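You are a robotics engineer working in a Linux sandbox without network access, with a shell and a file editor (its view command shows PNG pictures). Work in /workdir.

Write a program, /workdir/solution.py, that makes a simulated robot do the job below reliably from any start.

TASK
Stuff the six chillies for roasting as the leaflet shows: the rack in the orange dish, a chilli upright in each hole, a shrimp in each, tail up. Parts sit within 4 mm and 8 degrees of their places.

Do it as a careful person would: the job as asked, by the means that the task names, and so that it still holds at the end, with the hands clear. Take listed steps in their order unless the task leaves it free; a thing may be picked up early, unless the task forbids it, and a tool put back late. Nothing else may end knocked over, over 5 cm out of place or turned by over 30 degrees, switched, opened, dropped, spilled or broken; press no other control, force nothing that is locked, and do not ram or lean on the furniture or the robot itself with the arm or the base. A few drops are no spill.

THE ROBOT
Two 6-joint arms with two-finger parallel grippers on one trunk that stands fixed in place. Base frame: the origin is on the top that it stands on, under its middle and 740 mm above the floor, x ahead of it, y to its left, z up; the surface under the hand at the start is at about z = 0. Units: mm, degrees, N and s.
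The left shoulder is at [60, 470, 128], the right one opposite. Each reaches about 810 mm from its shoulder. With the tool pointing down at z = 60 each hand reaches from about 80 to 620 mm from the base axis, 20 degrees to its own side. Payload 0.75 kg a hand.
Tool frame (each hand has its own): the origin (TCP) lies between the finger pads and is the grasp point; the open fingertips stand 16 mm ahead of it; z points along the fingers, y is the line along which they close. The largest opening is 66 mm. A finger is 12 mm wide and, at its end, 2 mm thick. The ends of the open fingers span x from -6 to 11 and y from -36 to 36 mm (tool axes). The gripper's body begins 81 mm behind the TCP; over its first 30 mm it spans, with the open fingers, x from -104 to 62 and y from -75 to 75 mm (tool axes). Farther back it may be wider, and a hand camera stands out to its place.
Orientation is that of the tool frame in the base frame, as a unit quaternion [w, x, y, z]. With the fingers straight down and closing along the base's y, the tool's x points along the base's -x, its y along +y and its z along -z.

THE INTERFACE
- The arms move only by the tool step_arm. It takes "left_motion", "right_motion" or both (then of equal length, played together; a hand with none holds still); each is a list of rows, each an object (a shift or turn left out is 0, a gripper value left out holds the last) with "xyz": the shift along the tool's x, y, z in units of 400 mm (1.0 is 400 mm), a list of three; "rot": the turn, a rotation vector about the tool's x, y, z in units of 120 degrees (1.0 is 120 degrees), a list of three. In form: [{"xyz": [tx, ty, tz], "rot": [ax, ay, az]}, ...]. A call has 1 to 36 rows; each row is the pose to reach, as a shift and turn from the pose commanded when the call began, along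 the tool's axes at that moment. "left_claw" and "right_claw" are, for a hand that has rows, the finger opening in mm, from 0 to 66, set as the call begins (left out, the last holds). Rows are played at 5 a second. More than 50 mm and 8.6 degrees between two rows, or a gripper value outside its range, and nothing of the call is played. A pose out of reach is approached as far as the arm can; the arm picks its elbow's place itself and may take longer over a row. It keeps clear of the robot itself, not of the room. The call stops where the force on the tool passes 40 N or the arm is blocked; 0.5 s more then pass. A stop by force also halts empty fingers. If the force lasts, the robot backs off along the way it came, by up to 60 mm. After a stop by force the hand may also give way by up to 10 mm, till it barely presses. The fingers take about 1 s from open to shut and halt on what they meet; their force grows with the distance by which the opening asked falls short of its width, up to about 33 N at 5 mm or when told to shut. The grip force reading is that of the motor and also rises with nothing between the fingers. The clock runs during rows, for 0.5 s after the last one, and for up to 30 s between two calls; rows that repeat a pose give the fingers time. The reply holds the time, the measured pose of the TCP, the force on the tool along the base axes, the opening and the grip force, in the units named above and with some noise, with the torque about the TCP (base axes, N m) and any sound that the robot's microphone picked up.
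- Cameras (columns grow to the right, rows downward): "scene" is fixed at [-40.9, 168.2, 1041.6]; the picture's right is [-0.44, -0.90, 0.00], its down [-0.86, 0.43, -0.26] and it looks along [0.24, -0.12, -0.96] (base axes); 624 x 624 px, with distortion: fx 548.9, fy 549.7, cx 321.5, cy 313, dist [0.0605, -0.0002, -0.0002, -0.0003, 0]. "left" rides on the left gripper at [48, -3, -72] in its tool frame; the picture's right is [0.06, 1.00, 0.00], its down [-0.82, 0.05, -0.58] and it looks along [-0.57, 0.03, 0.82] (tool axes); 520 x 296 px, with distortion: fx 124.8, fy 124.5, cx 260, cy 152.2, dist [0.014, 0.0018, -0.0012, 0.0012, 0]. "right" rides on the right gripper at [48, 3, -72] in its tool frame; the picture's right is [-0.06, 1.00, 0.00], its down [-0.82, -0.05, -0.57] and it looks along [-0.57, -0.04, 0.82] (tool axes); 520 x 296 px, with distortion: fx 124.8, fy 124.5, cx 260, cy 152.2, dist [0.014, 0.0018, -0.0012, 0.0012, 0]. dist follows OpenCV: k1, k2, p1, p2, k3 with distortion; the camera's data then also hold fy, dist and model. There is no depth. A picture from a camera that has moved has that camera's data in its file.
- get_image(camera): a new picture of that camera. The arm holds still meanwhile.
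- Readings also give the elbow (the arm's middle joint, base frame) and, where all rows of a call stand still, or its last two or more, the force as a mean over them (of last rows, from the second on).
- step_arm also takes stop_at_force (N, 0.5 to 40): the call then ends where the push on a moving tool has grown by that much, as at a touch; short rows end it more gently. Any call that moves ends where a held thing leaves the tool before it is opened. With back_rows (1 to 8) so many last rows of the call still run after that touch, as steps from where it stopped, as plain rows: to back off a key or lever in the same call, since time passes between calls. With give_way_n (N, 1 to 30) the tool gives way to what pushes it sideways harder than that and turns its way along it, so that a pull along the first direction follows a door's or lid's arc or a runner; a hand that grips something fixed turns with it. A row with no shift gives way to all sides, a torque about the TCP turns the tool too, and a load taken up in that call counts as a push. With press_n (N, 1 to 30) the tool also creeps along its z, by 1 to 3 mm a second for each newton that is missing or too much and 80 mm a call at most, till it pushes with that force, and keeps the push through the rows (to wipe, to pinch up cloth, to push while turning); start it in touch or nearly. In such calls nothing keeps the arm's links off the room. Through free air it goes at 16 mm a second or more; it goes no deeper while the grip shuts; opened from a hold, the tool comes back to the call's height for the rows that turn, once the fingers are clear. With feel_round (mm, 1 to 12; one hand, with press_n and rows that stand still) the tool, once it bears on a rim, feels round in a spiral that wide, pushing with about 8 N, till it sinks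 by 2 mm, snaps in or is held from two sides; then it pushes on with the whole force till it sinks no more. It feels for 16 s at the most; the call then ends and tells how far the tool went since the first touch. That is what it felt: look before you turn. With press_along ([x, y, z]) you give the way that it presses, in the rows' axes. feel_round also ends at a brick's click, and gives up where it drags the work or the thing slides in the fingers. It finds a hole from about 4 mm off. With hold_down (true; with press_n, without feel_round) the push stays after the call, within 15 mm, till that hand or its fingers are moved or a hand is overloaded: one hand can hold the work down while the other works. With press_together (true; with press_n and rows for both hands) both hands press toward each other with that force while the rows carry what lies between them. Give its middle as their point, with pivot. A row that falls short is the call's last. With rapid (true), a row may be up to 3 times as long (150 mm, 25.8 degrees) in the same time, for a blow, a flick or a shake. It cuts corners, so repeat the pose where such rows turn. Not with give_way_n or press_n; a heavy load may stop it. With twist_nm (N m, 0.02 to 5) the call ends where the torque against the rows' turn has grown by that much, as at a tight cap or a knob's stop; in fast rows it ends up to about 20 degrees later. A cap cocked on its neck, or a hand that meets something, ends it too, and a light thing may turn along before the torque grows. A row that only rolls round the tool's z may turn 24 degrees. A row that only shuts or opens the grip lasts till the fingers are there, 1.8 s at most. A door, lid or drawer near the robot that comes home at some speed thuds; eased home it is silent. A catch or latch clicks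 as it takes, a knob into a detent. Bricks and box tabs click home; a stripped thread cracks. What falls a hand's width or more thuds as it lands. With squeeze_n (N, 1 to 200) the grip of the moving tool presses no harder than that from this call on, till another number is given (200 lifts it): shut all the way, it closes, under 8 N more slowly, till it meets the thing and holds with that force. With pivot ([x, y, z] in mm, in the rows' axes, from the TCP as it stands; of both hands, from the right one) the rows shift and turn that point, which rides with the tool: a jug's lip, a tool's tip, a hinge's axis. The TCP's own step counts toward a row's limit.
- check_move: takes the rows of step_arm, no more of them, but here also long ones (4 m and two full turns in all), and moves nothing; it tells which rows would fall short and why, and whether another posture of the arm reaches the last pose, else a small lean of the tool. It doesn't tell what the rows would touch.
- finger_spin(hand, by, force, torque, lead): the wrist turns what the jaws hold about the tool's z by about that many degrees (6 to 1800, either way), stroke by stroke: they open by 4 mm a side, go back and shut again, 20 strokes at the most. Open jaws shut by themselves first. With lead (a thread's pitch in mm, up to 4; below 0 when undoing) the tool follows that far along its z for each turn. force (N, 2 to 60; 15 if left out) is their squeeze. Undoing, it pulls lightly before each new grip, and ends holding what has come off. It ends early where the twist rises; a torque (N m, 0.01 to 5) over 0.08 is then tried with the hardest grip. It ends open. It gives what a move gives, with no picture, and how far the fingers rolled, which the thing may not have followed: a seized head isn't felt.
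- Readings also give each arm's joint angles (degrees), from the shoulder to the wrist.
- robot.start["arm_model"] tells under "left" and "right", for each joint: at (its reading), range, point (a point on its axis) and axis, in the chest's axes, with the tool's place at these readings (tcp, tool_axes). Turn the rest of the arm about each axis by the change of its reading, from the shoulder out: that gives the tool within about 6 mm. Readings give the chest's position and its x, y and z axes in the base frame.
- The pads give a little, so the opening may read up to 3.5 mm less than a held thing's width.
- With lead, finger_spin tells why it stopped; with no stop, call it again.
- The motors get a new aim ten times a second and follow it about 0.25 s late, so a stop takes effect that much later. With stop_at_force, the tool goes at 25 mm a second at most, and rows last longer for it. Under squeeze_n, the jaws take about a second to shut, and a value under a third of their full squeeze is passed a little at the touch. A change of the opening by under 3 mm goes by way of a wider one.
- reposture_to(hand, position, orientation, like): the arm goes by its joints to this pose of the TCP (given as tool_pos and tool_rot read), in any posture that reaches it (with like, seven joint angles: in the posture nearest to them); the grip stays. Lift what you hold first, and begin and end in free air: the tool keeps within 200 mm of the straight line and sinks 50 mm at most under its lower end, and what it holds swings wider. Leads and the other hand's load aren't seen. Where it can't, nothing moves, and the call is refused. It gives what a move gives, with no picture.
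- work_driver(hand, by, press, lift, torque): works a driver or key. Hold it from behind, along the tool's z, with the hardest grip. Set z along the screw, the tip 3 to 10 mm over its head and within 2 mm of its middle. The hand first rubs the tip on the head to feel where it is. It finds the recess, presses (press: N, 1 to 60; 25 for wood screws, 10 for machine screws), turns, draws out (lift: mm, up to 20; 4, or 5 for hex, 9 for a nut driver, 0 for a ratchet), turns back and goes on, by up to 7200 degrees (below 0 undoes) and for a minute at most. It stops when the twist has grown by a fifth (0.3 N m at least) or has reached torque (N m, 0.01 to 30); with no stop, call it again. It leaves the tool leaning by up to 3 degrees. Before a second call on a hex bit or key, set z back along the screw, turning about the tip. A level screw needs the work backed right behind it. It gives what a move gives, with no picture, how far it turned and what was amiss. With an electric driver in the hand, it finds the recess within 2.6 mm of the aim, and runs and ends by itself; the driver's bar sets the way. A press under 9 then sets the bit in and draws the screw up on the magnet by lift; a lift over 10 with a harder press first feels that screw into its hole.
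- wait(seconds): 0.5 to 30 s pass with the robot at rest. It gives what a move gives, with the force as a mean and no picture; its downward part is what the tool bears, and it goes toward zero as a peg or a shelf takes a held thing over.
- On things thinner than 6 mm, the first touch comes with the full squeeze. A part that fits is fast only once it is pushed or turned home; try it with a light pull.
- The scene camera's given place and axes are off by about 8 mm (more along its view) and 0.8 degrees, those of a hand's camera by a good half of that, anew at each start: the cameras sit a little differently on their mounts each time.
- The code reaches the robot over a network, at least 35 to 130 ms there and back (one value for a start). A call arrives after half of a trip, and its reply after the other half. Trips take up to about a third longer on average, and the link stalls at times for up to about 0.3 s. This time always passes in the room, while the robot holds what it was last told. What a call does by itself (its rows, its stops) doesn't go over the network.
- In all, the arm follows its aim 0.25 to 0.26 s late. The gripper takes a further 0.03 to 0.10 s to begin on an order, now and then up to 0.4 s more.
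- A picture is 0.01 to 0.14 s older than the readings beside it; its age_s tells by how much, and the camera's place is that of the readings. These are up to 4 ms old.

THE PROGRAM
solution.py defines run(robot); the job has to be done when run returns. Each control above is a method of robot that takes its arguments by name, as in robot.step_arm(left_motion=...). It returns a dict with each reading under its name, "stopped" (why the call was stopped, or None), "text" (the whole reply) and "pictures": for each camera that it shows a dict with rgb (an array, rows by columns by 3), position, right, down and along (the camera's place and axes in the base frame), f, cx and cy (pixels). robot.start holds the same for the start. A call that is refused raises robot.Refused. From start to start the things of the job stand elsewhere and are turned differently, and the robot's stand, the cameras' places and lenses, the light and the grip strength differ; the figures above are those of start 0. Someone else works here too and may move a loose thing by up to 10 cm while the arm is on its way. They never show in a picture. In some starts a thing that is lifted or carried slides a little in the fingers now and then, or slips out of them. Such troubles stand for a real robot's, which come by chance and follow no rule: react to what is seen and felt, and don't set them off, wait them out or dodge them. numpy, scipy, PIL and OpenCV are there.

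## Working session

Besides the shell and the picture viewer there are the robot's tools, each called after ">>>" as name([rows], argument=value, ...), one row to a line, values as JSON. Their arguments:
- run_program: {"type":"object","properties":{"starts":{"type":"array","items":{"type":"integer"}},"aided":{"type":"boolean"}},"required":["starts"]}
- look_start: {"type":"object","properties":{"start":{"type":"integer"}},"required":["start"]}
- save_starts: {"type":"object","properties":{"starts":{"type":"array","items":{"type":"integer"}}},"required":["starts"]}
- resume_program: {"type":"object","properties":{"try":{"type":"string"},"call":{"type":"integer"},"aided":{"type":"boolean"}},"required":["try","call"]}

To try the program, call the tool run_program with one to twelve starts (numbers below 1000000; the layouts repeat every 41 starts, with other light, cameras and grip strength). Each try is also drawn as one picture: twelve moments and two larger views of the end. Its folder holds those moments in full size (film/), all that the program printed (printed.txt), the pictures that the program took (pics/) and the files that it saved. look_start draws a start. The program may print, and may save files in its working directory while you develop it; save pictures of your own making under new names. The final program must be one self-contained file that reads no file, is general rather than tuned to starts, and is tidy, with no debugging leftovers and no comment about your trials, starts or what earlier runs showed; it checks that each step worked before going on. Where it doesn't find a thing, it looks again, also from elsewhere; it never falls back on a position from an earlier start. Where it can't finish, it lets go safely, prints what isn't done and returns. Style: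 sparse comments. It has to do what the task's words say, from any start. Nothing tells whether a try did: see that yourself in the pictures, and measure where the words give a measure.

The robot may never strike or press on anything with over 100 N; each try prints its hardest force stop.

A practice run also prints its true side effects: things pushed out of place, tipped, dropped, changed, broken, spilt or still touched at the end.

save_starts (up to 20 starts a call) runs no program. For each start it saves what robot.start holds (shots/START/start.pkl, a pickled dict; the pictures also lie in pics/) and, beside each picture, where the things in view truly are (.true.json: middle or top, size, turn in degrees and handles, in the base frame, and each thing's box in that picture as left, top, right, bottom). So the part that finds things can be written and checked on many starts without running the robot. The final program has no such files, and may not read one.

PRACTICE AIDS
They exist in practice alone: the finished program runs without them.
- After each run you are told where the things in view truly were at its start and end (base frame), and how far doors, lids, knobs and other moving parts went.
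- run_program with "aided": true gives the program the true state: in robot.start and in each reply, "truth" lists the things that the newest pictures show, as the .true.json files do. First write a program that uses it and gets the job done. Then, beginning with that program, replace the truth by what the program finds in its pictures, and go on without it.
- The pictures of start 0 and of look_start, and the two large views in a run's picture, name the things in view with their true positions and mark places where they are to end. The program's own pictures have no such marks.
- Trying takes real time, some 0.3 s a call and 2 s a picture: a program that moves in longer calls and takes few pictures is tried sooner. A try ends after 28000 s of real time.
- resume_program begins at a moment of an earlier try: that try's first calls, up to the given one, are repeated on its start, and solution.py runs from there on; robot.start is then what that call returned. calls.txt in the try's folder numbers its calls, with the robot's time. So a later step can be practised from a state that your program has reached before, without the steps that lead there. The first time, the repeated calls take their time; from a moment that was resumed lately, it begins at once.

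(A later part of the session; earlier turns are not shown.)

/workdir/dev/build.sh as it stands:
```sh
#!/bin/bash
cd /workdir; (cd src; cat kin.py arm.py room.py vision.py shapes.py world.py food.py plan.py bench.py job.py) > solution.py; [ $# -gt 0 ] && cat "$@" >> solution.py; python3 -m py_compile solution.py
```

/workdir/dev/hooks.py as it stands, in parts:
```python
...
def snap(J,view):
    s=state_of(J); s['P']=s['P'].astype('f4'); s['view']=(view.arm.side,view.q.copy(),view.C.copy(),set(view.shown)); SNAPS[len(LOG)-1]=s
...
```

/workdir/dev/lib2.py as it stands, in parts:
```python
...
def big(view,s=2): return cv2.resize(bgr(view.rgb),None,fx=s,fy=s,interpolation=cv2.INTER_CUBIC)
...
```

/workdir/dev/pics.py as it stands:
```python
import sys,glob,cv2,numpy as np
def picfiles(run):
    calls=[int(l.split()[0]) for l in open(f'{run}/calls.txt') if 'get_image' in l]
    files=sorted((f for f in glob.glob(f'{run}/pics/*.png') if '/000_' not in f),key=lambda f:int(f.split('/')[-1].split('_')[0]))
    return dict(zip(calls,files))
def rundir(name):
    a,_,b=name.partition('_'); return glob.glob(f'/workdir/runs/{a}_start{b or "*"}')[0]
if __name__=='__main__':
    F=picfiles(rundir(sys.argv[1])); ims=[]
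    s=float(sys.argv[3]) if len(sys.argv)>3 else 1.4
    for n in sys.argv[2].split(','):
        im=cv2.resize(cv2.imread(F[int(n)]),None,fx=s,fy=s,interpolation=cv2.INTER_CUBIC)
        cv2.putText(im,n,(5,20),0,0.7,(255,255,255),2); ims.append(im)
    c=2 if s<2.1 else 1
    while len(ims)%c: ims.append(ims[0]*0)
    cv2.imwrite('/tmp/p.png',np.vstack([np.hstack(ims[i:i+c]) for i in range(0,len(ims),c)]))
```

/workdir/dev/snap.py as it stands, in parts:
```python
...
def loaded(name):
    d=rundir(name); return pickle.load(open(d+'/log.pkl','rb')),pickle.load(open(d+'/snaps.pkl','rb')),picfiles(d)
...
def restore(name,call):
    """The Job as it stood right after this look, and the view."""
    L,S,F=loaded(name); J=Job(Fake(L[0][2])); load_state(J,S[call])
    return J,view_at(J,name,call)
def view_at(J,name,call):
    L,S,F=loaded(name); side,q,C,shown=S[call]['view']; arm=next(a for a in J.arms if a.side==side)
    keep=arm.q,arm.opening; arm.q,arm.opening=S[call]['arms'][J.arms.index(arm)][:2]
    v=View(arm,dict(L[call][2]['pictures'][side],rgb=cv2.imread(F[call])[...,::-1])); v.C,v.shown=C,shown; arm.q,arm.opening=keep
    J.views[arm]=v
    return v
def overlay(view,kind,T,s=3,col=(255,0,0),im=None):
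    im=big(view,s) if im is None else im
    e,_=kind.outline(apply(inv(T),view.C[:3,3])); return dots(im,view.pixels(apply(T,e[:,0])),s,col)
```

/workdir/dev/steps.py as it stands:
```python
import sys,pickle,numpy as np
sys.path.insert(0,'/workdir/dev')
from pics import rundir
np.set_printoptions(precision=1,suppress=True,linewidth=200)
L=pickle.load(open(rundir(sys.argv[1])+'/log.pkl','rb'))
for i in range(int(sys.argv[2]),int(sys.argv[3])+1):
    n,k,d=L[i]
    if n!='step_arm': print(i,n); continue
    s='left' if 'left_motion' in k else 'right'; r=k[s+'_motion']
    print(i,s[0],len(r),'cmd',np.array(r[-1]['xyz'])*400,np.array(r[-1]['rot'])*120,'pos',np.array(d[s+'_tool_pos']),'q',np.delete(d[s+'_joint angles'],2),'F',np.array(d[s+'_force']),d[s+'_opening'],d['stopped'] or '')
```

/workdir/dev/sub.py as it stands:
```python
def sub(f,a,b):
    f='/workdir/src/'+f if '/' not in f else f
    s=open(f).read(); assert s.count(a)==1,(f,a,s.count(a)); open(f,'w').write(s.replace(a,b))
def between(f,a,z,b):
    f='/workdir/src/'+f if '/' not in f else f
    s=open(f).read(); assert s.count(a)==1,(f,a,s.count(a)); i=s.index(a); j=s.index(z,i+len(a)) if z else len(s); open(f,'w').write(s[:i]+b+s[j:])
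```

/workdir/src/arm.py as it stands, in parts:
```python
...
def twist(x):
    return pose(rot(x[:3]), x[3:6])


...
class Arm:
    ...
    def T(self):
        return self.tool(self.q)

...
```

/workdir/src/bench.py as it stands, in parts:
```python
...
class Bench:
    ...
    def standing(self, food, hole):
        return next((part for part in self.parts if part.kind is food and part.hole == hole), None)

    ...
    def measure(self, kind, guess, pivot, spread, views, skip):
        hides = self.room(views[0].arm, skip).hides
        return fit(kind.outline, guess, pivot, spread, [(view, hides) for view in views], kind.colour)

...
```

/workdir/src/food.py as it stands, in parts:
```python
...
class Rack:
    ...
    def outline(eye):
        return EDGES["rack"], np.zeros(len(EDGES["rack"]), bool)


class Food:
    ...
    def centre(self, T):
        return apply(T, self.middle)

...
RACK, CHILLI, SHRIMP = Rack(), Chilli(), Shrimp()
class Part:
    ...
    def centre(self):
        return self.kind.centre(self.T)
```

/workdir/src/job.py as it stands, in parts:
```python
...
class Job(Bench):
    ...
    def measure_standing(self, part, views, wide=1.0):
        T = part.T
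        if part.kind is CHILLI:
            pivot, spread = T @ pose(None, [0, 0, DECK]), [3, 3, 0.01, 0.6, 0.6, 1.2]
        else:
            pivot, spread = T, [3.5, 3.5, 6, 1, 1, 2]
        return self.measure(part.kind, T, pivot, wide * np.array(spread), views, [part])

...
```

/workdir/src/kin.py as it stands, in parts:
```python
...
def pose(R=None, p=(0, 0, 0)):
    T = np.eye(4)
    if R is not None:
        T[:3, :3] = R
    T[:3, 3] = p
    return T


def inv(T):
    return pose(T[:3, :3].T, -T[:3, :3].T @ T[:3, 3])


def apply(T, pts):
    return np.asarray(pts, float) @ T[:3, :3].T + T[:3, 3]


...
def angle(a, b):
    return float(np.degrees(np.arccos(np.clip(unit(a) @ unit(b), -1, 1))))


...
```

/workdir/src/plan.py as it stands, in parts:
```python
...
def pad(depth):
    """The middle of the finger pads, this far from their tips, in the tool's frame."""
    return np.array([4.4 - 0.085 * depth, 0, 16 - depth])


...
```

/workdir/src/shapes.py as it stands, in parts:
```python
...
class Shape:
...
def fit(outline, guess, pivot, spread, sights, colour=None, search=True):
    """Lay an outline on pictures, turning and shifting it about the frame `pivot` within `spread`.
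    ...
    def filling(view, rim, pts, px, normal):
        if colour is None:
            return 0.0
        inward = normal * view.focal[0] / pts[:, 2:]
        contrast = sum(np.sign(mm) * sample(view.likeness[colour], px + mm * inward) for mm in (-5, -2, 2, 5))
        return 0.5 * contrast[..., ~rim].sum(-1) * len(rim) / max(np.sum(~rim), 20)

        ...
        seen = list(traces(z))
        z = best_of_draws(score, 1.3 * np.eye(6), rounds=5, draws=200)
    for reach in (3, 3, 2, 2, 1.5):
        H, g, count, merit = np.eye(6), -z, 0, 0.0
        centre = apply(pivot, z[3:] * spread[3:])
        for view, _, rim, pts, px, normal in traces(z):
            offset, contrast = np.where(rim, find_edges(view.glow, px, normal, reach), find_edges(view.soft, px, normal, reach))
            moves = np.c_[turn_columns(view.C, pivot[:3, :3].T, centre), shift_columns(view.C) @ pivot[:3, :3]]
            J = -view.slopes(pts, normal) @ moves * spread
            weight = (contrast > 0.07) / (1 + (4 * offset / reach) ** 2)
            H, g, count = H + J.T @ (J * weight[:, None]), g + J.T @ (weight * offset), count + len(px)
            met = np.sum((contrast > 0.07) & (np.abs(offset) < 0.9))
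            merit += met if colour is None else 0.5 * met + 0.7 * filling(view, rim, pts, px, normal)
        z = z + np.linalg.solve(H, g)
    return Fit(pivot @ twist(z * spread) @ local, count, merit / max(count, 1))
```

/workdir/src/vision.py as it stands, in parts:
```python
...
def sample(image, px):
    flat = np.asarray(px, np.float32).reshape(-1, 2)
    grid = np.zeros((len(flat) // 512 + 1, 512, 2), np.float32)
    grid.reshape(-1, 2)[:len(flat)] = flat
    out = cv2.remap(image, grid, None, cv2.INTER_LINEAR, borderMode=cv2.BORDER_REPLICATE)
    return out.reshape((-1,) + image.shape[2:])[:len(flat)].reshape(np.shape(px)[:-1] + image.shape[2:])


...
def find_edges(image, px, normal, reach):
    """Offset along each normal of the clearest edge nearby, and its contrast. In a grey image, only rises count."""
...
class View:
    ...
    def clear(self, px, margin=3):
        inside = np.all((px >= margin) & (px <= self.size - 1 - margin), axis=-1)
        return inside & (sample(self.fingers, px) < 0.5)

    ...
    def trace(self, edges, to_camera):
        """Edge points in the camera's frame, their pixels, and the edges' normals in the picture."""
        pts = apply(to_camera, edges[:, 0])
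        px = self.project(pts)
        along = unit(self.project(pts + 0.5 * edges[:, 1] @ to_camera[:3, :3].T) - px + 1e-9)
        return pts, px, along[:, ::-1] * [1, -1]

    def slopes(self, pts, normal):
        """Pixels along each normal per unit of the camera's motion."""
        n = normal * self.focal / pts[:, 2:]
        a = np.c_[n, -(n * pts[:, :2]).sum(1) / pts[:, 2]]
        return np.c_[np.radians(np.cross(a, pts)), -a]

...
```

View /tmp/p.png

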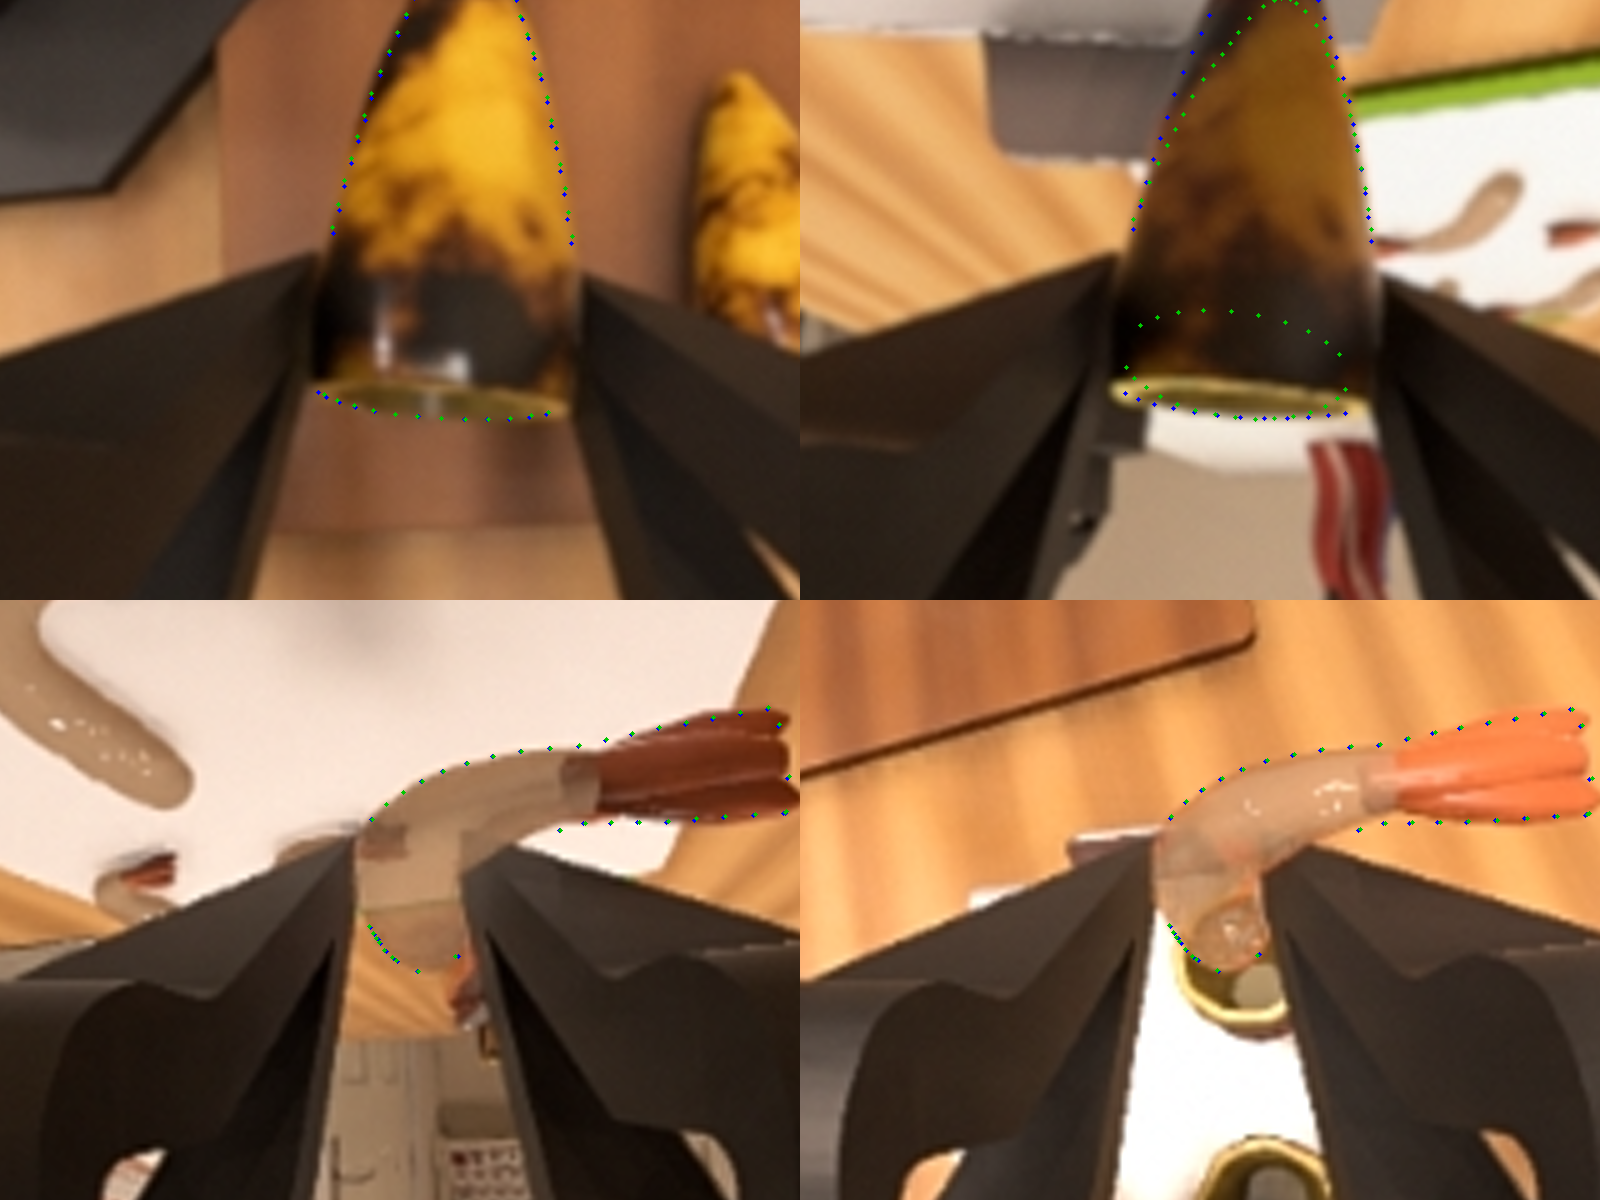

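```bash
cd /workdir; export OMP_NUM_THREADS=1; cat > dev/held.py <<'E'
exec(open('/workdir/dev/snap.py').read())
def held_views(names):
    for name in names:
        L,S,F=loaded(name); last=None
        for call in sorted(S):
            s=S[call]
            if any(p[3]==s['view'][0] and p[0]!='rack' for p in s['parts']):
                yield name,call
def measures(kind,T,v):
    e,rim=kind.outline(apply(inv(T),v.C[:3,3])); pts,px,n=v.trace(e,inv(v.C)@T)
    ok=v.clear(px,2)&(pts[:,2]>0.4*np.linalg.norm(pts,axis=1)); e,rim,pts,px,n=e[ok],rim[ok],pts[ok],px[ok],n[ok]
    permm=np.linalg.norm(v.slopes(pts,n)[:,3:],axis=1)
    off,c=np.where(rim,find_edges(v.glow,px,n,2),find_edges(v.soft,px,n,2))
    g=sample(v.gradients,px+off[:,None]*n)
    t=lambda n:np.sqrt(np.maximum((g*np.stack([n[:,0]**2,n[:,0]*n[:,1],n[:,1]**2],-1)).sum(-1),0))
    al=t(n)>2*t(n[:,::-1]*[1,-1]); al3=t(n)>3*t(n[:,::-1]*[1,-1])
    tol=np.maximum(0.9,0.6*permm)
    return [np.mean((c>.07)&(abs(off)<.9)),np.mean((c>.07)&(abs(off)<tol)),np.mean((c>.07)&(abs(off)<tol)&al),np.mean((c>.04)&(abs(off)<tol)&al),np.mean((c>.04)&(abs(off)<tol)&al3),np.mean((c>.12)&(abs(off)<tol)&al)]
if __name__=='__main__':
    rng=np.random.default_rng(1); R={}
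    for name,call in held_views(sys.argv[1:]):
        if name=='020_3' and call in(111,): pass
        J,v=restore(name,call); arm=v.arm; p=arm.held; k=p.kind
        if (name,k.name) in R and len(R[name,k.name][0])>24: continue
        tool=arm.tool(v.q); pivot=tool@pose(None,pad(p.hold.depth))
        f=J.measure(k,tool@p.local,pivot,[2,4,2,1.5,.7,1.5],[v],[p]); good,bad=R.setdefault((name,k.name),([],[]))
        good.append(measures(k,f.T,v)); worst=np.zeros(6)
        for i in range(8):
            G=pivot@twist(rng.normal(0,[3,10,3,4,.5,4]))@inv(pivot)@f.T
            w=J.measure(k,G,pivot,[[2,4,2,1.5,.7,1.5],[5,14,5,5,1,5]][i%2],[v],[p])
            d=np.linalg.norm(k.centre(w.T)-k.centre(f.T)); a=angle(w.T[:3,2],f.T[:3,2])
            if d>3.5 or a>7: worst=np.maximum(worst,measures(k,w.T,v))
        bad.append(worst)
    for key,(g,b) in R.items():
        g,b=np.array(g),np.array(b); print(key,len(g)); print('  good min',g.min(0),'p20',np.percentile(g,20,axis=0)); print('  bad  max',b.max(0),'p80',np.percentile(b,80,axis=0))
E
time python3 dev/held.py 020_2 020_3 020_5
```

```text
('020_2', 'chilli') 25
  good min [0.67 0.67 0.57 0.57 0.52 0.31] p20 [0.78 0.78 0.71 0.74 0.7  0.56]
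  bad  max [0.92 0.96 0.96 0.96 0.92 0.96] p80 [0.89 0.89 0.88 0.88 0.84 0.86]
('020_3', 'chilli') 23
  good min [0.63 0.63 0.43 0.43 0.4  0.17] p20 [0.71 0.74 0.65 0.65 0.57 0.54]
  bad  max [0.84 0.86 0.82 0.83 0.83 0.82] p80 [0.76 0.77 0.71 0.71 0.67 0.64]
('020_3', 'shrimp') 21
  good min [0.41 0.44 0.31 0.33 0.23 0.21] p20 [0.57 0.65 0.45 0.47 0.38 0.4 ]
  bad  max [0.73 0.82 0.7  0.7  0.65 0.69] p80 [0.7  0.76 0.65 0.65 0.56 0.59]
('020_5', 'chilli') 21
  good min [0.85 0.85 0.81 0.88 0.81 0.31] p20 [0.88 0.88 0.85 0.88 0.85 0.33]
  bad  max [1.   1.   0.96 0.96 0.93 0.85] p80 [0.93 0.93 0.89 0.89 0.85 0.78]
real	0m20.315s
user	0m20.108s
sys	0m0.180s
```

```bash
cd /workdir; export OMP_NUM_THREADS=1; python3 - <<'E'
exec(open('dev/sub.py').read())
sub('shapes.py',"""            met = np.sum((contrast > 0.07) & (np.abs(offset) < 0.9))
            merit += met if colour is None else 0.5 * met + 0.7 * filling(view, rim, pts, px, normal)""",
"""            met = np.sum((contrast > 0.07) & (np.abs(offset) < np.maximum(0.9, 0.6 * np.linalg.norm(slopes[:, 3:], axis=1))))
            share = 0 if colour is None else min(np.sum(~rim) / 20, 1)
            merit += (1 - share / 2) * met + 0.7 * filling(view, rim, pts, px, normal)""")
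sub('shapes.py',"""            J = -view.slopes(pts, normal) @ moves * spread
""","""            slopes = view.slopes(pts, normal)
            J = -slopes @ moves * spread
""")
E
cat > dev/held2.py <<'E'
exec(open('/workdir/dev/snap.py').read())
import copy
def groups(names):
    """runs of consecutive held views near the rack, and single views after a lift"""
    for name in names:
        L,S,F=loaded(name); cur=[]
        for call in sorted(S):
            s=S[call]; h=[p for p in s['parts'] if p[3]==s['view'][0] and p[0]!='rack']
            if h: cur.append(call)
            elif cur: yield name,cur; cur=[]
        if cur: yield name,cur
def inhand(v):
    w=copy.copy(v); w.C=v.arm.mount; return w
never=lambda eye,pts:np.zeros(len(pts),bool)
def hf(p,G,spread,vs,colour): return fit(p.kind.outline,G,pose(None,pad(p.hold.depth)),spread,[(v,never) for v in vs],colour)
def err(p,A,B): return np.linalg.norm((inv(B)@A)[:2,3])
if __name__=='__main__':
  rng=np.random.default_rng(1); out=[]
  for name,calls in groups(sys.argv[1:]):
    J,v=restore(name,calls[0]); p=v.arm.held; ref=p.local.copy()
    vs=[inhand(view_at(J,name,c)) for c in calls[:8]]
    ref=hf(p,ref,[2,3,2,1.2,.6,1.2],vs[:4],None).T
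    sets=[vs[1:2]]+([vs[1:3],vs[1:4]] if len(vs)>3 else [])+([vs[5:6],vs[5:7],vs[5:8]] if len(vs)>7 else [])
    for vv in sets:
      if not vv: continue
      for colour in {None,p.kind.colour}:
        rows=[]
        for i in range(9):
            P=pose(None,pad(p.hold.depth)); z=rng.normal(0,[0,9,0,4,0,4]) if i else np.zeros(6)
            G=P@twist(z)@inv(P)@ref
            a,b=hf(p,G,[2,3,2,1.2,.6,1.2],vv,colour),hf(p,G,[2,14,2,6,.6,6],vv,colour)
            rows.append([err(p,G,ref),a.quality,err(p,a.T,ref),b.quality,err(p,b.T,ref)])
        r=np.array(rows); out.append((name,calls[0],p.kind.name,len(vv),colour,r))
        print(name,calls[0],p.kind.name,len(vv),colour,'none: q%.2f e%.1f | q%.2f e%.1f'%tuple(r[0,1:]),' slid: narrow bad q',np.sort(r[1:,1][r[1:,2]>4])[::-1][:2],'wide err',np.sort(r[1:,4]).round()[-4:],'q',r[1:,3][np.argsort(r[1:,4])][-2:])
E
time python3 dev/held2.py 020_2 020_3 020_5
```

```text
020_2 91 chilli 1 None none: q0.91 e1.0 | q0.95 e1.7  slid: narrow bad q [0.74 0.67] wide err [2. 2. 3. 4.] q [0.89 0.73]
020_2 91 chilli 1 yellow none: q0.87 e1.4 | q0.88 e1.7  slid: narrow bad q [0.82 0.7 ] wide err [2. 2. 2. 4.] q [0.79 0.75]
020_2 120 chilli 1 None none: q0.77 e0.5 | q0.95 e1.4  slid: narrow bad q [0.85 0.61] wide err [2. 2. 2. 4.] q [0.93 0.73]
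020_2 120 chilli 1 yellow none: q0.70 e3.2 | q0.72 e6.8  slid: narrow bad q [0.7  0.56] wide err [ 7. 19. 19. 20.] q [0.74 0.74]
020_2 142 chilli 1 None none: q0.96 e0.2 | q0.96 e1.2  slid: narrow bad q [0.54 0.49] wide err [ 4.  8. 11. 11.] q [0.85 0.89]
020_2 142 chilli 1 yellow none: q0.97 e0.2 | q0.97 e0.8  slid: narrow bad q [0.92 0.86] wide err [ 1.  1.  1. 10.] q [1.   0.91]
020_2 142 chilli 2 None none: q0.96 e0.2 | q0.96 e0.4  slid: narrow bad q [0.96 0.86] wide err [ 0.  1. 13. 13.] q [0.89 0.87]
020_2 142 chilli 2 yellow none: q0.97 e0.2 | q0.97 e0.5  slid: narrow bad q [0.94 0.92] wide err [ 1.  2. 13. 16.] q [0.85 0.84]
020_2 142 chilli 3 None none: q0.97 e0.3 | q0.97 e0.3  slid: narrow bad q [0.92 0.92] wide err [ 0.  1.  1. 19.] q [0.97 0.84]
020_2 142 chilli 3 yellow none: q0.99 e0.3 | q0.99 e0.3  slid: narrow bad q [0.85 0.58] wide err [ 1.  1.  1. 18.] q [0.99 0.84]
020_2 142 chilli 1 None none: q0.96 e0.1 | q1.00 e1.4  slid: narrow bad q [0.92 0.84] wide err [ 3.  4. 16. 17.] q [0.85 0.84]
020_2 142 chilli 1 yellow none: q0.97 e0.1 | q0.97 e1.2  slid: narrow bad q [0.87 0.83] wide err [ 1.  2.  4. 14.] q [1.   0.65]
020_2 142 chilli 2 None none: q0.96 e0.4 | q0.96 e0.6  slid: narrow bad q [0.96 0.92] wide err [ 2.  2.  8. 17.] q [0.84 0.85]
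020_2 142 chilli 2 yellow none: q0.98 e0.2 | q1.00 e1.0  slid: narrow bad q [0.77 0.68] wide err [1. 1. 1. 2.] q [0.98 0.98]
020_2 142 chilli 3 None none: q0.96 e0.9 | q0.99 e1.7  slid: narrow bad q [0.93 0.9 ] wide err [12. 14. 18. 19.] q [0.85 0.84]
020_2 142 chilli 3 yellow none: q0.97 e0.8 | q0.96 e0.5  slid: narrow bad q [0.93 0.92] wide err [ 2.  2.  3. 14.] q [0.97 0.57]
020_2 177 chilli 1 None none: q0.77 e0.3 | q0.77 e0.4  slid: narrow bad q [0.66 0.59] wide err [1. 1. 2. 4.] q [0.77 0.78]
020_2 177 chilli 1 yellow none: q0.87 e0.6 | q0.88 e0.6  slid: narrow bad q [0.65 0.62] wide err [3. 4. 4. 4.] q [0.88 0.88]
020_2 198 chilli 1 None none: q0.90 e0.4 | q0.93 e4.9  slid: narrow bad q [0.57 0.3 ] wide err [ 6.  7. 16. 17.] q [0.74 0.85]
020_2 198 chilli 1 yellow none: q0.89 e0.3 | q0.96 e5.3  slid: narrow bad q [0.85 0.74] wide err [ 7. 13. 17. 18.] q [0.81 0.64]
020_2 198 chilli 2 None none: q0.91 e1.1 | q0.80 e6.2  slid: narrow bad q [0.91 0.85] wide err [ 9. 11. 13. 19.] q [0.85 0.84]
020_2 198 chilli 2 yellow none: q0.93 e0.4 | q0.85 e7.0  slid: narrow bad q [0.92 0.89] wide err [ 9.  9. 10. 10.] q [0.81 0.81]
020_2 198 chilli 3 None none: q0.93 e0.9 | q0.92 e2.8  slid: narrow bad q [0.85 0.85] wide err [ 7.  7. 14. 15.] q [0.85 0.85]
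020_2 198 chilli 3 yellow none: q0.89 e1.5 | q0.94 e5.8  slid: narrow bad q [0.78 0.48] wide err [ 7.  7.  7. 14.] q [0.9  0.84]
020_2 242 chilli 1 None none: q0.93 e0.6 | q0.93 e5.0  slid: narrow bad q [0.8  0.46] wide err [10. 12. 17. 20.] q [0.88 0.8 ]
020_2 242 chilli 1 yellow none: q0.91 e0.5 | q0.90 e10.5  slid: narrow bad q [0.95 0.91] wide err [ 5. 11. 11. 12.] q [0.88 0.91]
020_2 242 chilli 2 None none: q0.93 e1.3 | q0.93 e5.4  slid: narrow bad q [0.9  0.65] wide err [11. 12. 13. 13.] q [0.89 0.89]
020_2 242 chilli 2 yellow none: q0.91 e0.8 | q0.91 e11.6  slid: narrow bad q [0.9  0.72] wide err [ 4.  5. 12. 13.] q [0.88 0.71]
020_2 242 chilli 3 None none: q0.92 e1.8 | q0.93 e5.3  slid: narrow bad q [0.92 0.89] wide err [12. 12. 12. 18.] q [0.89 0.89]
020_2 242 chilli 3 yellow none: q0.89 e0.9 | q0.88 e12.2  slid: narrow bad q [0.88 0.85] wide err [ 5.  6. 12. 17.] q [0.88 0.88]
020_2 242 chilli 1 None none: q0.93 e0.6 | q0.93 e5.5  slid: narrow bad q [0.89 0.56] wide err [ 6. 11. 14. 14.] q [0.85 0.89]
020_2 242 chilli 1 yellow none: q0.91 e0.5 | q0.90 e10.4  slid: narrow bad q [0.84 0.78] wide err [ 6.  6.  6. 11.] q [0.96 0.92]
020_2 242 chilli 2 None none: q0.93 e1.3 | q0.92 e5.5  slid: narrow bad q [0.92 0.82] wide err [ 6.  6. 12. 15.] q [0.74 0.89]
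020_2 242 chilli 2 yellow none: q0.89 e0.8 | q0.88 e11.5  slid: narrow bad q [0.66 0.64] wide err [ 6.  6. 12. 12.] q [0.88 0.88]
020_2 242 chilli 3 None none: q0.92 e1.9 | q0.92 e5.7  slid: narrow bad q [0.91 0.9 ] wide err [ 5.  6. 11. 11.] q [0.89 0.89]
020_2 242 chilli 3 yellow none: q0.90 e1.0 | q0.88 e12.0  slid: narrow bad q [0.87 0.76] wide err [ 5.  6.  6. 27.] q [0.96 0.84]
020_3 109 chilli 1 None none: q0.74 e1.5 | q0.76 e0.3  slid: narrow bad q [0.65 0.55] wide err [1. 1. 2. 2.] q [0.77 0.74]
020_3 109 chilli 1 yellow none: q0.67 e0.4 | q0.70 e13.3  slid: narrow bad q [0.67 0.65] wide err [14. 17. 19. 19.] q [0.66 0.65]
020_3 169 chilli 1 None none: q0.83 e0.1 | q0.80 e6.2  slid: narrow bad q [0.73 0.59] wide err [4. 4. 6. 6.] q [0.82 0.82]
020_3 169 chilli 1 yellow none: q0.69 e0.1 | q0.62 e11.5  slid: narrow bad q [0.55 0.43] wide err [1. 2. 2. 4.] q [0.63 0.7 ]
020_3 190 chilli 1 None none: q0.91 e0.1 | q0.91 e0.1  slid: narrow bad q [0.53 0.24] wide err [0. 0. 1. 4.] q [0.73 0.85]
020_3 190 chilli 1 yellow none: q0.59 e0.1 | q0.61 e0.2  slid: narrow bad q [] wide err [1. 3. 3. 3.] q [0.62 0.65]
020_3 190 chilli 2 None none: q0.91 e0.1 | q0.88 e3.5  slid: narrow bad q [0.82 0.67] wide err [2. 2. 3. 4.] q [0.88 0.88]
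020_3 190 chilli 2 yellow none: q0.64 e0.1 | q0.68 e3.4  slid: narrow bad q [0.43 0.43] wide err [1. 2. 3. 3.] q [0.68 0.68]
020_3 190 chilli 3 None none: q0.91 e0.1 | q0.87 e3.5  slid: narrow bad q [0.85 0.84] wide err [2. 3. 3. 4.] q [0.67 0.88]
020_3 190 chilli 3 yellow none: q0.62 e0.0 | q0.66 e3.3  slid: narrow bad q [] wide err [2. 3. 3. 4.] q [0.66 0.67]
020_3 214 chilli 1 None none: q0.97 e0.6 | q0.97 e0.6  slid: narrow bad q [0.66 0.62] wide err [1. 6. 6. 7.] q [0.86 0.82]
020_3 214 chilli 1 yellow none: q0.83 e0.6 | q0.79 e4.3  slid: narrow bad q [0.84 0.84] wide err [ 6. 11. 14. 16.] q [0.57 0.86]
020_3 214 chilli 2 None none: q0.93 e0.8 | q0.93 e0.9  slid: narrow bad q [0.82 0.8 ] wide err [ 5.  6. 12. 16.] q [0.88 0.89]
020_3 214 chilli 2 yellow none: q0.83 e0.7 | q0.85 e7.4  slid: narrow bad q [0.96 0.84] wide err [1. 2. 2. 9.] q [0.81 0.87]
020_3 214 chilli 3 None none: q0.92 e0.9 | q0.91 e0.9  slid: narrow bad q [0.78 0.71] wide err [ 1.  1.  9. 10.] q [0.85 0.86]
020_3 214 chilli 3 yellow none: q0.78 e1.1 | q0.87 e7.6  slid: narrow bad q [0.8  0.75] wide err [ 5.  5.  9. 12.] q [0.87 0.89]
020_3 244 chilli 1 None none: q0.98 e0.6 | q0.98 e0.6  slid: narrow bad q [0.79 0.73] wide err [ 1.  3.  9. 12.] q [0.83 0.76]
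020_3 244 chilli 1 yellow none: q0.66 e0.6 | q0.66 e1.6  slid: narrow bad q [0.83 0.6 ] wide err [3. 3. 3. 3.] q [0.65 0.64]
020_3 244 chilli 2 None none: q0.93 e0.8 | q0.99 e1.2  slid: narrow bad q [0.58 0.34] wide err [1. 1. 2. 4.] q [0.81 0.78]
020_3 244 chilli 2 yellow none: q0.65 e1.2 | q0.74 e5.7  slid: narrow bad q [0.8  0.55] wide err [2. 3. 4. 8.] q [0.61 0.72]
020_3 244 chilli 3 None none: q0.97 e1.7 | q0.97 e1.9  slid: narrow bad q [0.79] wide err [ 2.  2.  2. 15.] q [0.8  0.79]
020_3 244 chilli 3 yellow none: q0.82 e1.8 | q0.82 e1.9  slid: narrow bad q [0.56 0.54] wide err [2. 2. 2. 2.] q [0.82 0.82]
020_3 281 chilli 1 None none: q0.70 e2.0 | q0.78 e2.1  slid: narrow bad q [0.75 0.57] wide err [2. 2. 2. 2.] q [0.78 0.78]
020_3 281 chilli 1 yellow none: q0.78 e2.1 | q0.82 e3.0  slid: narrow bad q [0.84 0.82] wide err [3. 3. 3. 3.] q [0.82 0.82]
020_3 328 chilli 1 None none: q0.81 e1.1 | q0.60 e8.7  slid: narrow bad q [0.52 0.46] wide err [5. 5. 6. 9.] q [0.53 0.55]
020_3 328 chilli 1 yellow none: q0.86 e1.7 | q0.86 e1.8  slid: narrow bad q [0.47] wide err [2. 2. 2. 3.] q [0.86 0.62]
020_3 351 chilli 1 None none: q0.87 e0.6 | q0.77 e0.8  slid: narrow bad q [0.82 0.48] wide err [3. 4. 4. 4.] q [0.87 0.85]
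020_3 351 chilli 1 yellow none: q0.95 e0.6 | q0.91 e1.0  slid: narrow bad q [0.71 0.57] wide err [2. 3. 3. 4.] q [0.9 0.9]
020_3 378 shrimp 1 None none: q0.79 e0.1 | q0.82 e0.1  slid: narrow bad q [0.74 0.57] wide err [ 0.  0.  5. 11.] q [0.52 0.41]
020_3 378 shrimp 2 None none: q0.82 e0.1 | q0.82 e0.1  slid: narrow bad q [0.57] wide err [0. 0. 0. 0.] q [0.82 0.8 ]
020_3 378 shrimp 3 None none: q0.78 e0.1 | q0.78 e0.2  slid: narrow bad q [0.27] wide err [0. 0. 0. 4.] q [0.8 0.5]
020_3 378 shrimp 1 None none: q0.84 e1.2 | q0.86 e1.3  slid: narrow bad q [0.74 0.34] wide err [1. 1. 1. 2.] q [0.84 0.27]
020_3 378 shrimp 2 None none: q0.81 e1.2 | q0.82 e1.3  slid: narrow bad q [0.64 0.63] wide err [1. 1. 1. 1.] q [0.81 0.8 ]
020_3 378 shrimp 3 None none: q0.78 e1.2 | q0.78 e1.2  slid: narrow bad q [0.72 0.44] wide err [ 1.  1.  1. 45.] q [0.78 0.35]
020_5 87 chilli 1 None none: q0.91 e0.6 | q0.91 e0.6  slid: narrow bad q [0.73 0.41] wide err [ 1.  1.  9. 12.] q [0.93 0.93]
020_5 87 chilli 1 yellow none: q0.80 e0.5 | q0.78 e0.7  slid: narrow bad q [0.96 0.67] wide err [ 9. 11. 12. 19.] q [0.9  0.86]
020_5 87 chilli 2 None none: q0.97 e0.3 | q0.97 e0.3  slid: narrow bad q [0.78 0.54] wide err [0. 0. 0. 0.] q [0.95 0.95]
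020_5 87 chilli 2 yellow none: q0.81 e0.3 | q0.81 e0.3  slid: narrow bad q [0.88 0.85] wide err [ 9. 12. 12. 13.] q [0.9  0.95]
020_5 87 chilli 3 None none: q0.97 e0.5 | q0.97 e0.4  slid: narrow bad q [0.48 0.39] wide err [0. 0. 0. 7.] q [0.98 0.94]
020_5 87 chilli 3 yellow none: q0.83 e0.2 | q0.81 e0.4  slid: narrow bad q [0.91 0.63] wide err [ 0.  0. 11. 14.] q [0.93 0.27]
020_5 87 chilli 1 None none: q1.00 e1.5 | q1.00 e1.9  slid: narrow bad q [0.7  0.59] wide err [ 8. 13. 14. 27.] q [0.96 0.96]
020_5 87 chilli 1 yellow none: q0.88 e1.1 | q0.87 e1.9  slid: narrow bad q [0.73 0.51] wide err [1. 2. 2. 6.] q [0.84 0.65]
020_5 87 chilli 2 None none: q0.98 e0.9 | q0.98 e1.1  slid: narrow bad q [0.91 0.5 ] wide err [ 1.  1. 11. 12.] q [0.93 0.93]
020_5 87 chilli 2 yellow none: q0.87 e0.9 | q0.87 e1.0  slid: narrow bad q [0.9  0.72] wide err [ 4.  7.  9. 13.] q [0.94 0.9 ]
020_5 87 chilli 3 None none: q0.96 e0.8 | q0.98 e0.7  slid: narrow bad q [0.93 0.9 ] wide err [ 1.  1.  8. 10.] q [0.96 0.96]
020_5 87 chilli 3 yellow none: q0.82 e0.8 | q0.82 e0.8  slid: narrow bad q [0.34 0.32] wide err [1. 1. 1. 1.] q [0.82 0.82]
real	0m44.618s
user	0m44.462s
sys	0m0.144s
```

```bash
cd /workdir; python3 dev/steps.py 020_17 97 107 2>&1 | cut -c1-200; sed -n '/ 99   161s/,$p' runs/020_start17/trace.txt | grep -E "reach|held" | cut -c1-170|head; grep -h -B4 "SETBACK in close_on" runs/020_start[23]/trace.txt | cut -c1-260
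```

```text
97 l 2 cmd [-0.   2.8  6.8] [-0.1 -0.2  0.3] pos [218.1  76.   72.5] q [ 65.   17.3  97.5   7.5  63.8 -22.9] F [-0.2 -0.5 -1.6] 27.8 
98 l 2 cmd [-3.1 -0.5 -4.4] [ 0.2 -0.2  0.1] pos [217.   76.   72.6] q [ 65.   17.3  97.5   7.8  63.9 -23.1] F [-0.6  0.8 -3.7] 27.8 
99 l 5 cmd [ 5.5  1.1 23.4] [-0.1  0.4 -0.3] pos [218.4  75.1  58.9] q [ 64.9  18.1  99.2   8.   60.5 -23.7] F [-1.5  0.9  6.9] 28.1 
100 l 2 cmd [ 2.9 -1.   6.2] [0.2 1.2 0.1] pos [218.4  74.   59. ] q [ 64.9  18.2  99.    8.   60.5 -23.6] F [ 0.4 -1.6 15.3] 28.1 
101 l 2 cmd [ 3.6 -0.4  6.1] [ 0.1  1.  -0.1] pos [218.5  74.   58.9] q [ 64.9  18.2  99.    8.   60.5 -23.5] F [-0.1 -0.3 18.3] 28.1 
102 l 2 cmd [ 3.8 -0.2  6. ] [ 0.3  1.1 -0.2] pos [218.5  74.   58.8] q [ 64.9  18.3  99.    8.   60.5 -23.5] F [ 0.9 -0.2 27.4] 28.1 
103 l 2 cmd [ 3.8 -0.2  5.9] [ 0.3  1.1 -0. ] pos [218.5  74.1  58.8] q [ 65.   18.3  99.    7.9  60.5 -23.4] F [ 2.3 -2.4 29.6] 28.1 
104 l 2 cmd [ 3.5 -0.6  5.9] [0.4 1.  0.3] pos [218.5  74.1  58.7] q [ 65.   18.3  99.    7.8  60.6 -23.3] F [ 1.5 -4.  36.3] 28.1 
105 l 2 cmd [ 1.5 -1.5  5.9] [ 0.6  0.3 -0.4] pos [218.3  74.   58.9] q [ 65.   18.3  99.    7.8  60.6 -23.3] F [-0.5  1.9  3. ] 28.1 stopped in row 2 (left hand): the force on the tool passed its lim
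106 l 5 cmd [ -5.7  -2.5 -38.8] [-0.5 -1.1  0.3] pos [217.7  74.3  84.6] q [ 65.   16.5  96.2   7.5  65.7 -22.8] F [ 0.3 -0.7 -4.9] 28.1 
107 get_image
  99   161s   reach [216.   76.8  57.5] miss [ 1.1 -1.4  5.2] F [-1.5  0.9  6.9] o 28.1
 107   168s   held True [216.2  76.7  79.6] err [-1.8  4.7  3.6] tilt 5.6/6 yaw 94/-86.0 r:n85,q0.69,4mm,5d r:n85,q0.72,4mm,5d
 111   174s   reach [216.   76.4  83.6] miss [-1.  -0.7 -1.5] F [-0.2 -0.6 -1.5] o 28.1
 112   174s   held True [214.3  78.2  73.5] err [-1.7  4.2  4.5] tilt 0.4/1 yaw 94/-86.0 r:n84,q0.77,0mm,0d r:n84,q0.79,0mm,0d
 113   175s   reach [216.1  76.6  77.6] miss [ 0.6 -0.   0.1] F [-0.4 -0.5 -2.2] o 28.1
 114   177s   reach [216.1  76.6  57.6] miss [-1.2  1.4 -3.4] F [ 0.5 -0.3 -1.9] o 28.1
 118   181s   reach [216.1  76.6  46.6] miss [ 0.  -1.2  5.1] F [-1.   3.6 15.9] o 28.1
 119   183s   reach [216.1  75.4  99.8] miss [ 0.3  0.9 -0.4] F [ 0.2 -0.2 -4.6] o 28.0
 105   186s   close_on left <chilli None [222.9 300.9  22.5]> @[-3.8 -0.  69. ] _ _
 106   196s    travel left [ 71.   3. 125. -26.  82. -30.] 0.2s
 107   196s    look left [214.7 278.1  80.6] ch[ 5.6 -4.4 -0.7]  0.0s
 107   196s    review chilli 5 [226.2 308.1  21.5] err [ 5.2 -2.9  0.5] tilt 81.3/81 yaw -116/178.0 c:n62,q0.95,0mm,0d c:n63,q0.65,1mm,1d c:n60,q0.60,5mm,7d c:n74,q0.55,8mm,6d c:n61,q0.37,10mm,8d 0.7s
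 107   196s    SETBACK in close_on a chilli isn't where it was
--
 233   406s   close_on left <chilli None [295.3  -0.7  60.5]> @[-9.4 -0.  62.7] _ _
 234   412s    travel left [62. 14. 98.  6. 39. -8.] 0.1s
 235   412s    look left [289.6  15.8 120.2] ra[3.8 0.1 0.2] sh[ 5.7  1.5 -0.4]  0.0s
 235   412s    review chilli 6 [298.1  -8.   59.3] err [ 12.1 -20.   19.3] tilt 81.3/4 yaw 111/-112.0 c:n48,q-0.00,8mm,0d c:n56,q0.86,5mm,3d c:n66,q0.65,18mm,6d 0.4s
 235   412s    SETBACK in close_on a chilli isn't where it was
```

```bash
cd /workdir; python3 dev/pics.py 020_17 93,96 1.5; cat dev/steps.py
```

```text
import sys,pickle,numpy as np
sys.path.insert(0,'/workdir/dev')
from pics import rundir
np.set_printoptions(precision=1,suppress=True,linewidth=200)
L=pickle.load(open(rundir(sys.argv[1])+'/log.pkl','rb'))
for i in range(int(sys.argv[2]),int(sys.argv[3])+1):
    n,k,d=L[i]
    if n!='step_arm': print(i,n); continue
    s='left' if 'left_motion' in k else 'right'; r=k[s+'_motion']
    print(i,s[0],len(r),'cmd',np.array(r[-1]['xyz'])*400,np.array(r[-1]['rot'])*120,'pos',np.array(d[s+'_tool_pos']),'q',np.delete(d[s+'_joint angles'],2),'F',np.array(d[s+'_force']),d[s+'_opening'],d['stopped'] or '')
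```

View /tmp/p.png

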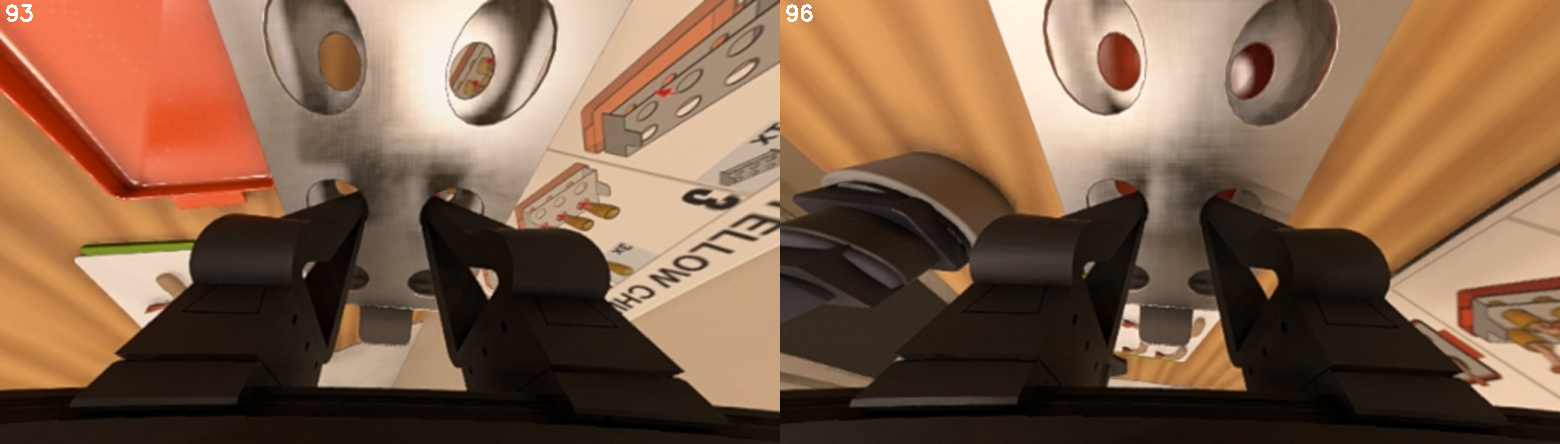

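```bash
cd /workdir; export OMP_NUM_THREADS=1; cat > /tmp/a.py <<'E'
exec(open('/workdir/dev/snap.py').read())
name='020_3'
J,v=restore(name,145); p=J.standing(CHILLI,2)
print([t for t in J.truth if 'hollow' in t['name'] and t['centre'][2]>30])
vs=[view_at(J,name,c) for c in (139,143,145)]
ims=[]
fs=[J.measure_standing(p,vs,w) for w in (1,2.5)]
print([(f.count,f.quality,apply(f.T,[0,0,36])) for f in fs])
for v in vs+[view_at(J,name,141)]:
    im=big(v,3)
    for f,col in zip(fs,((255,0,0),(0,200,0))): overlay(v,CHILLI,f.T,3,col,im)
    ims.append(im[0:560,380:1180])
cv2.imwrite('/tmp/p.png',np.vstack([np.hstack(ims[:2]),np.hstack(ims[2:])]))
E
python3 /tmp/a.py
```

```text
[{'name': 'hollow chilli', 'centre': [292.0, -4.0, 60.0], 'size': [34.0, 33.0, 72.0], 'yaw': -173.0, 'tilt': 81, 'foot_top_z': [31.0, 89.0]}]
[(131, np.float64(0.10716430338817641), array([291.59,  10.68,  39.95])), (121, np.float64(0.21572590519168053), array([291.44,  10.31,  33.78]))]
```

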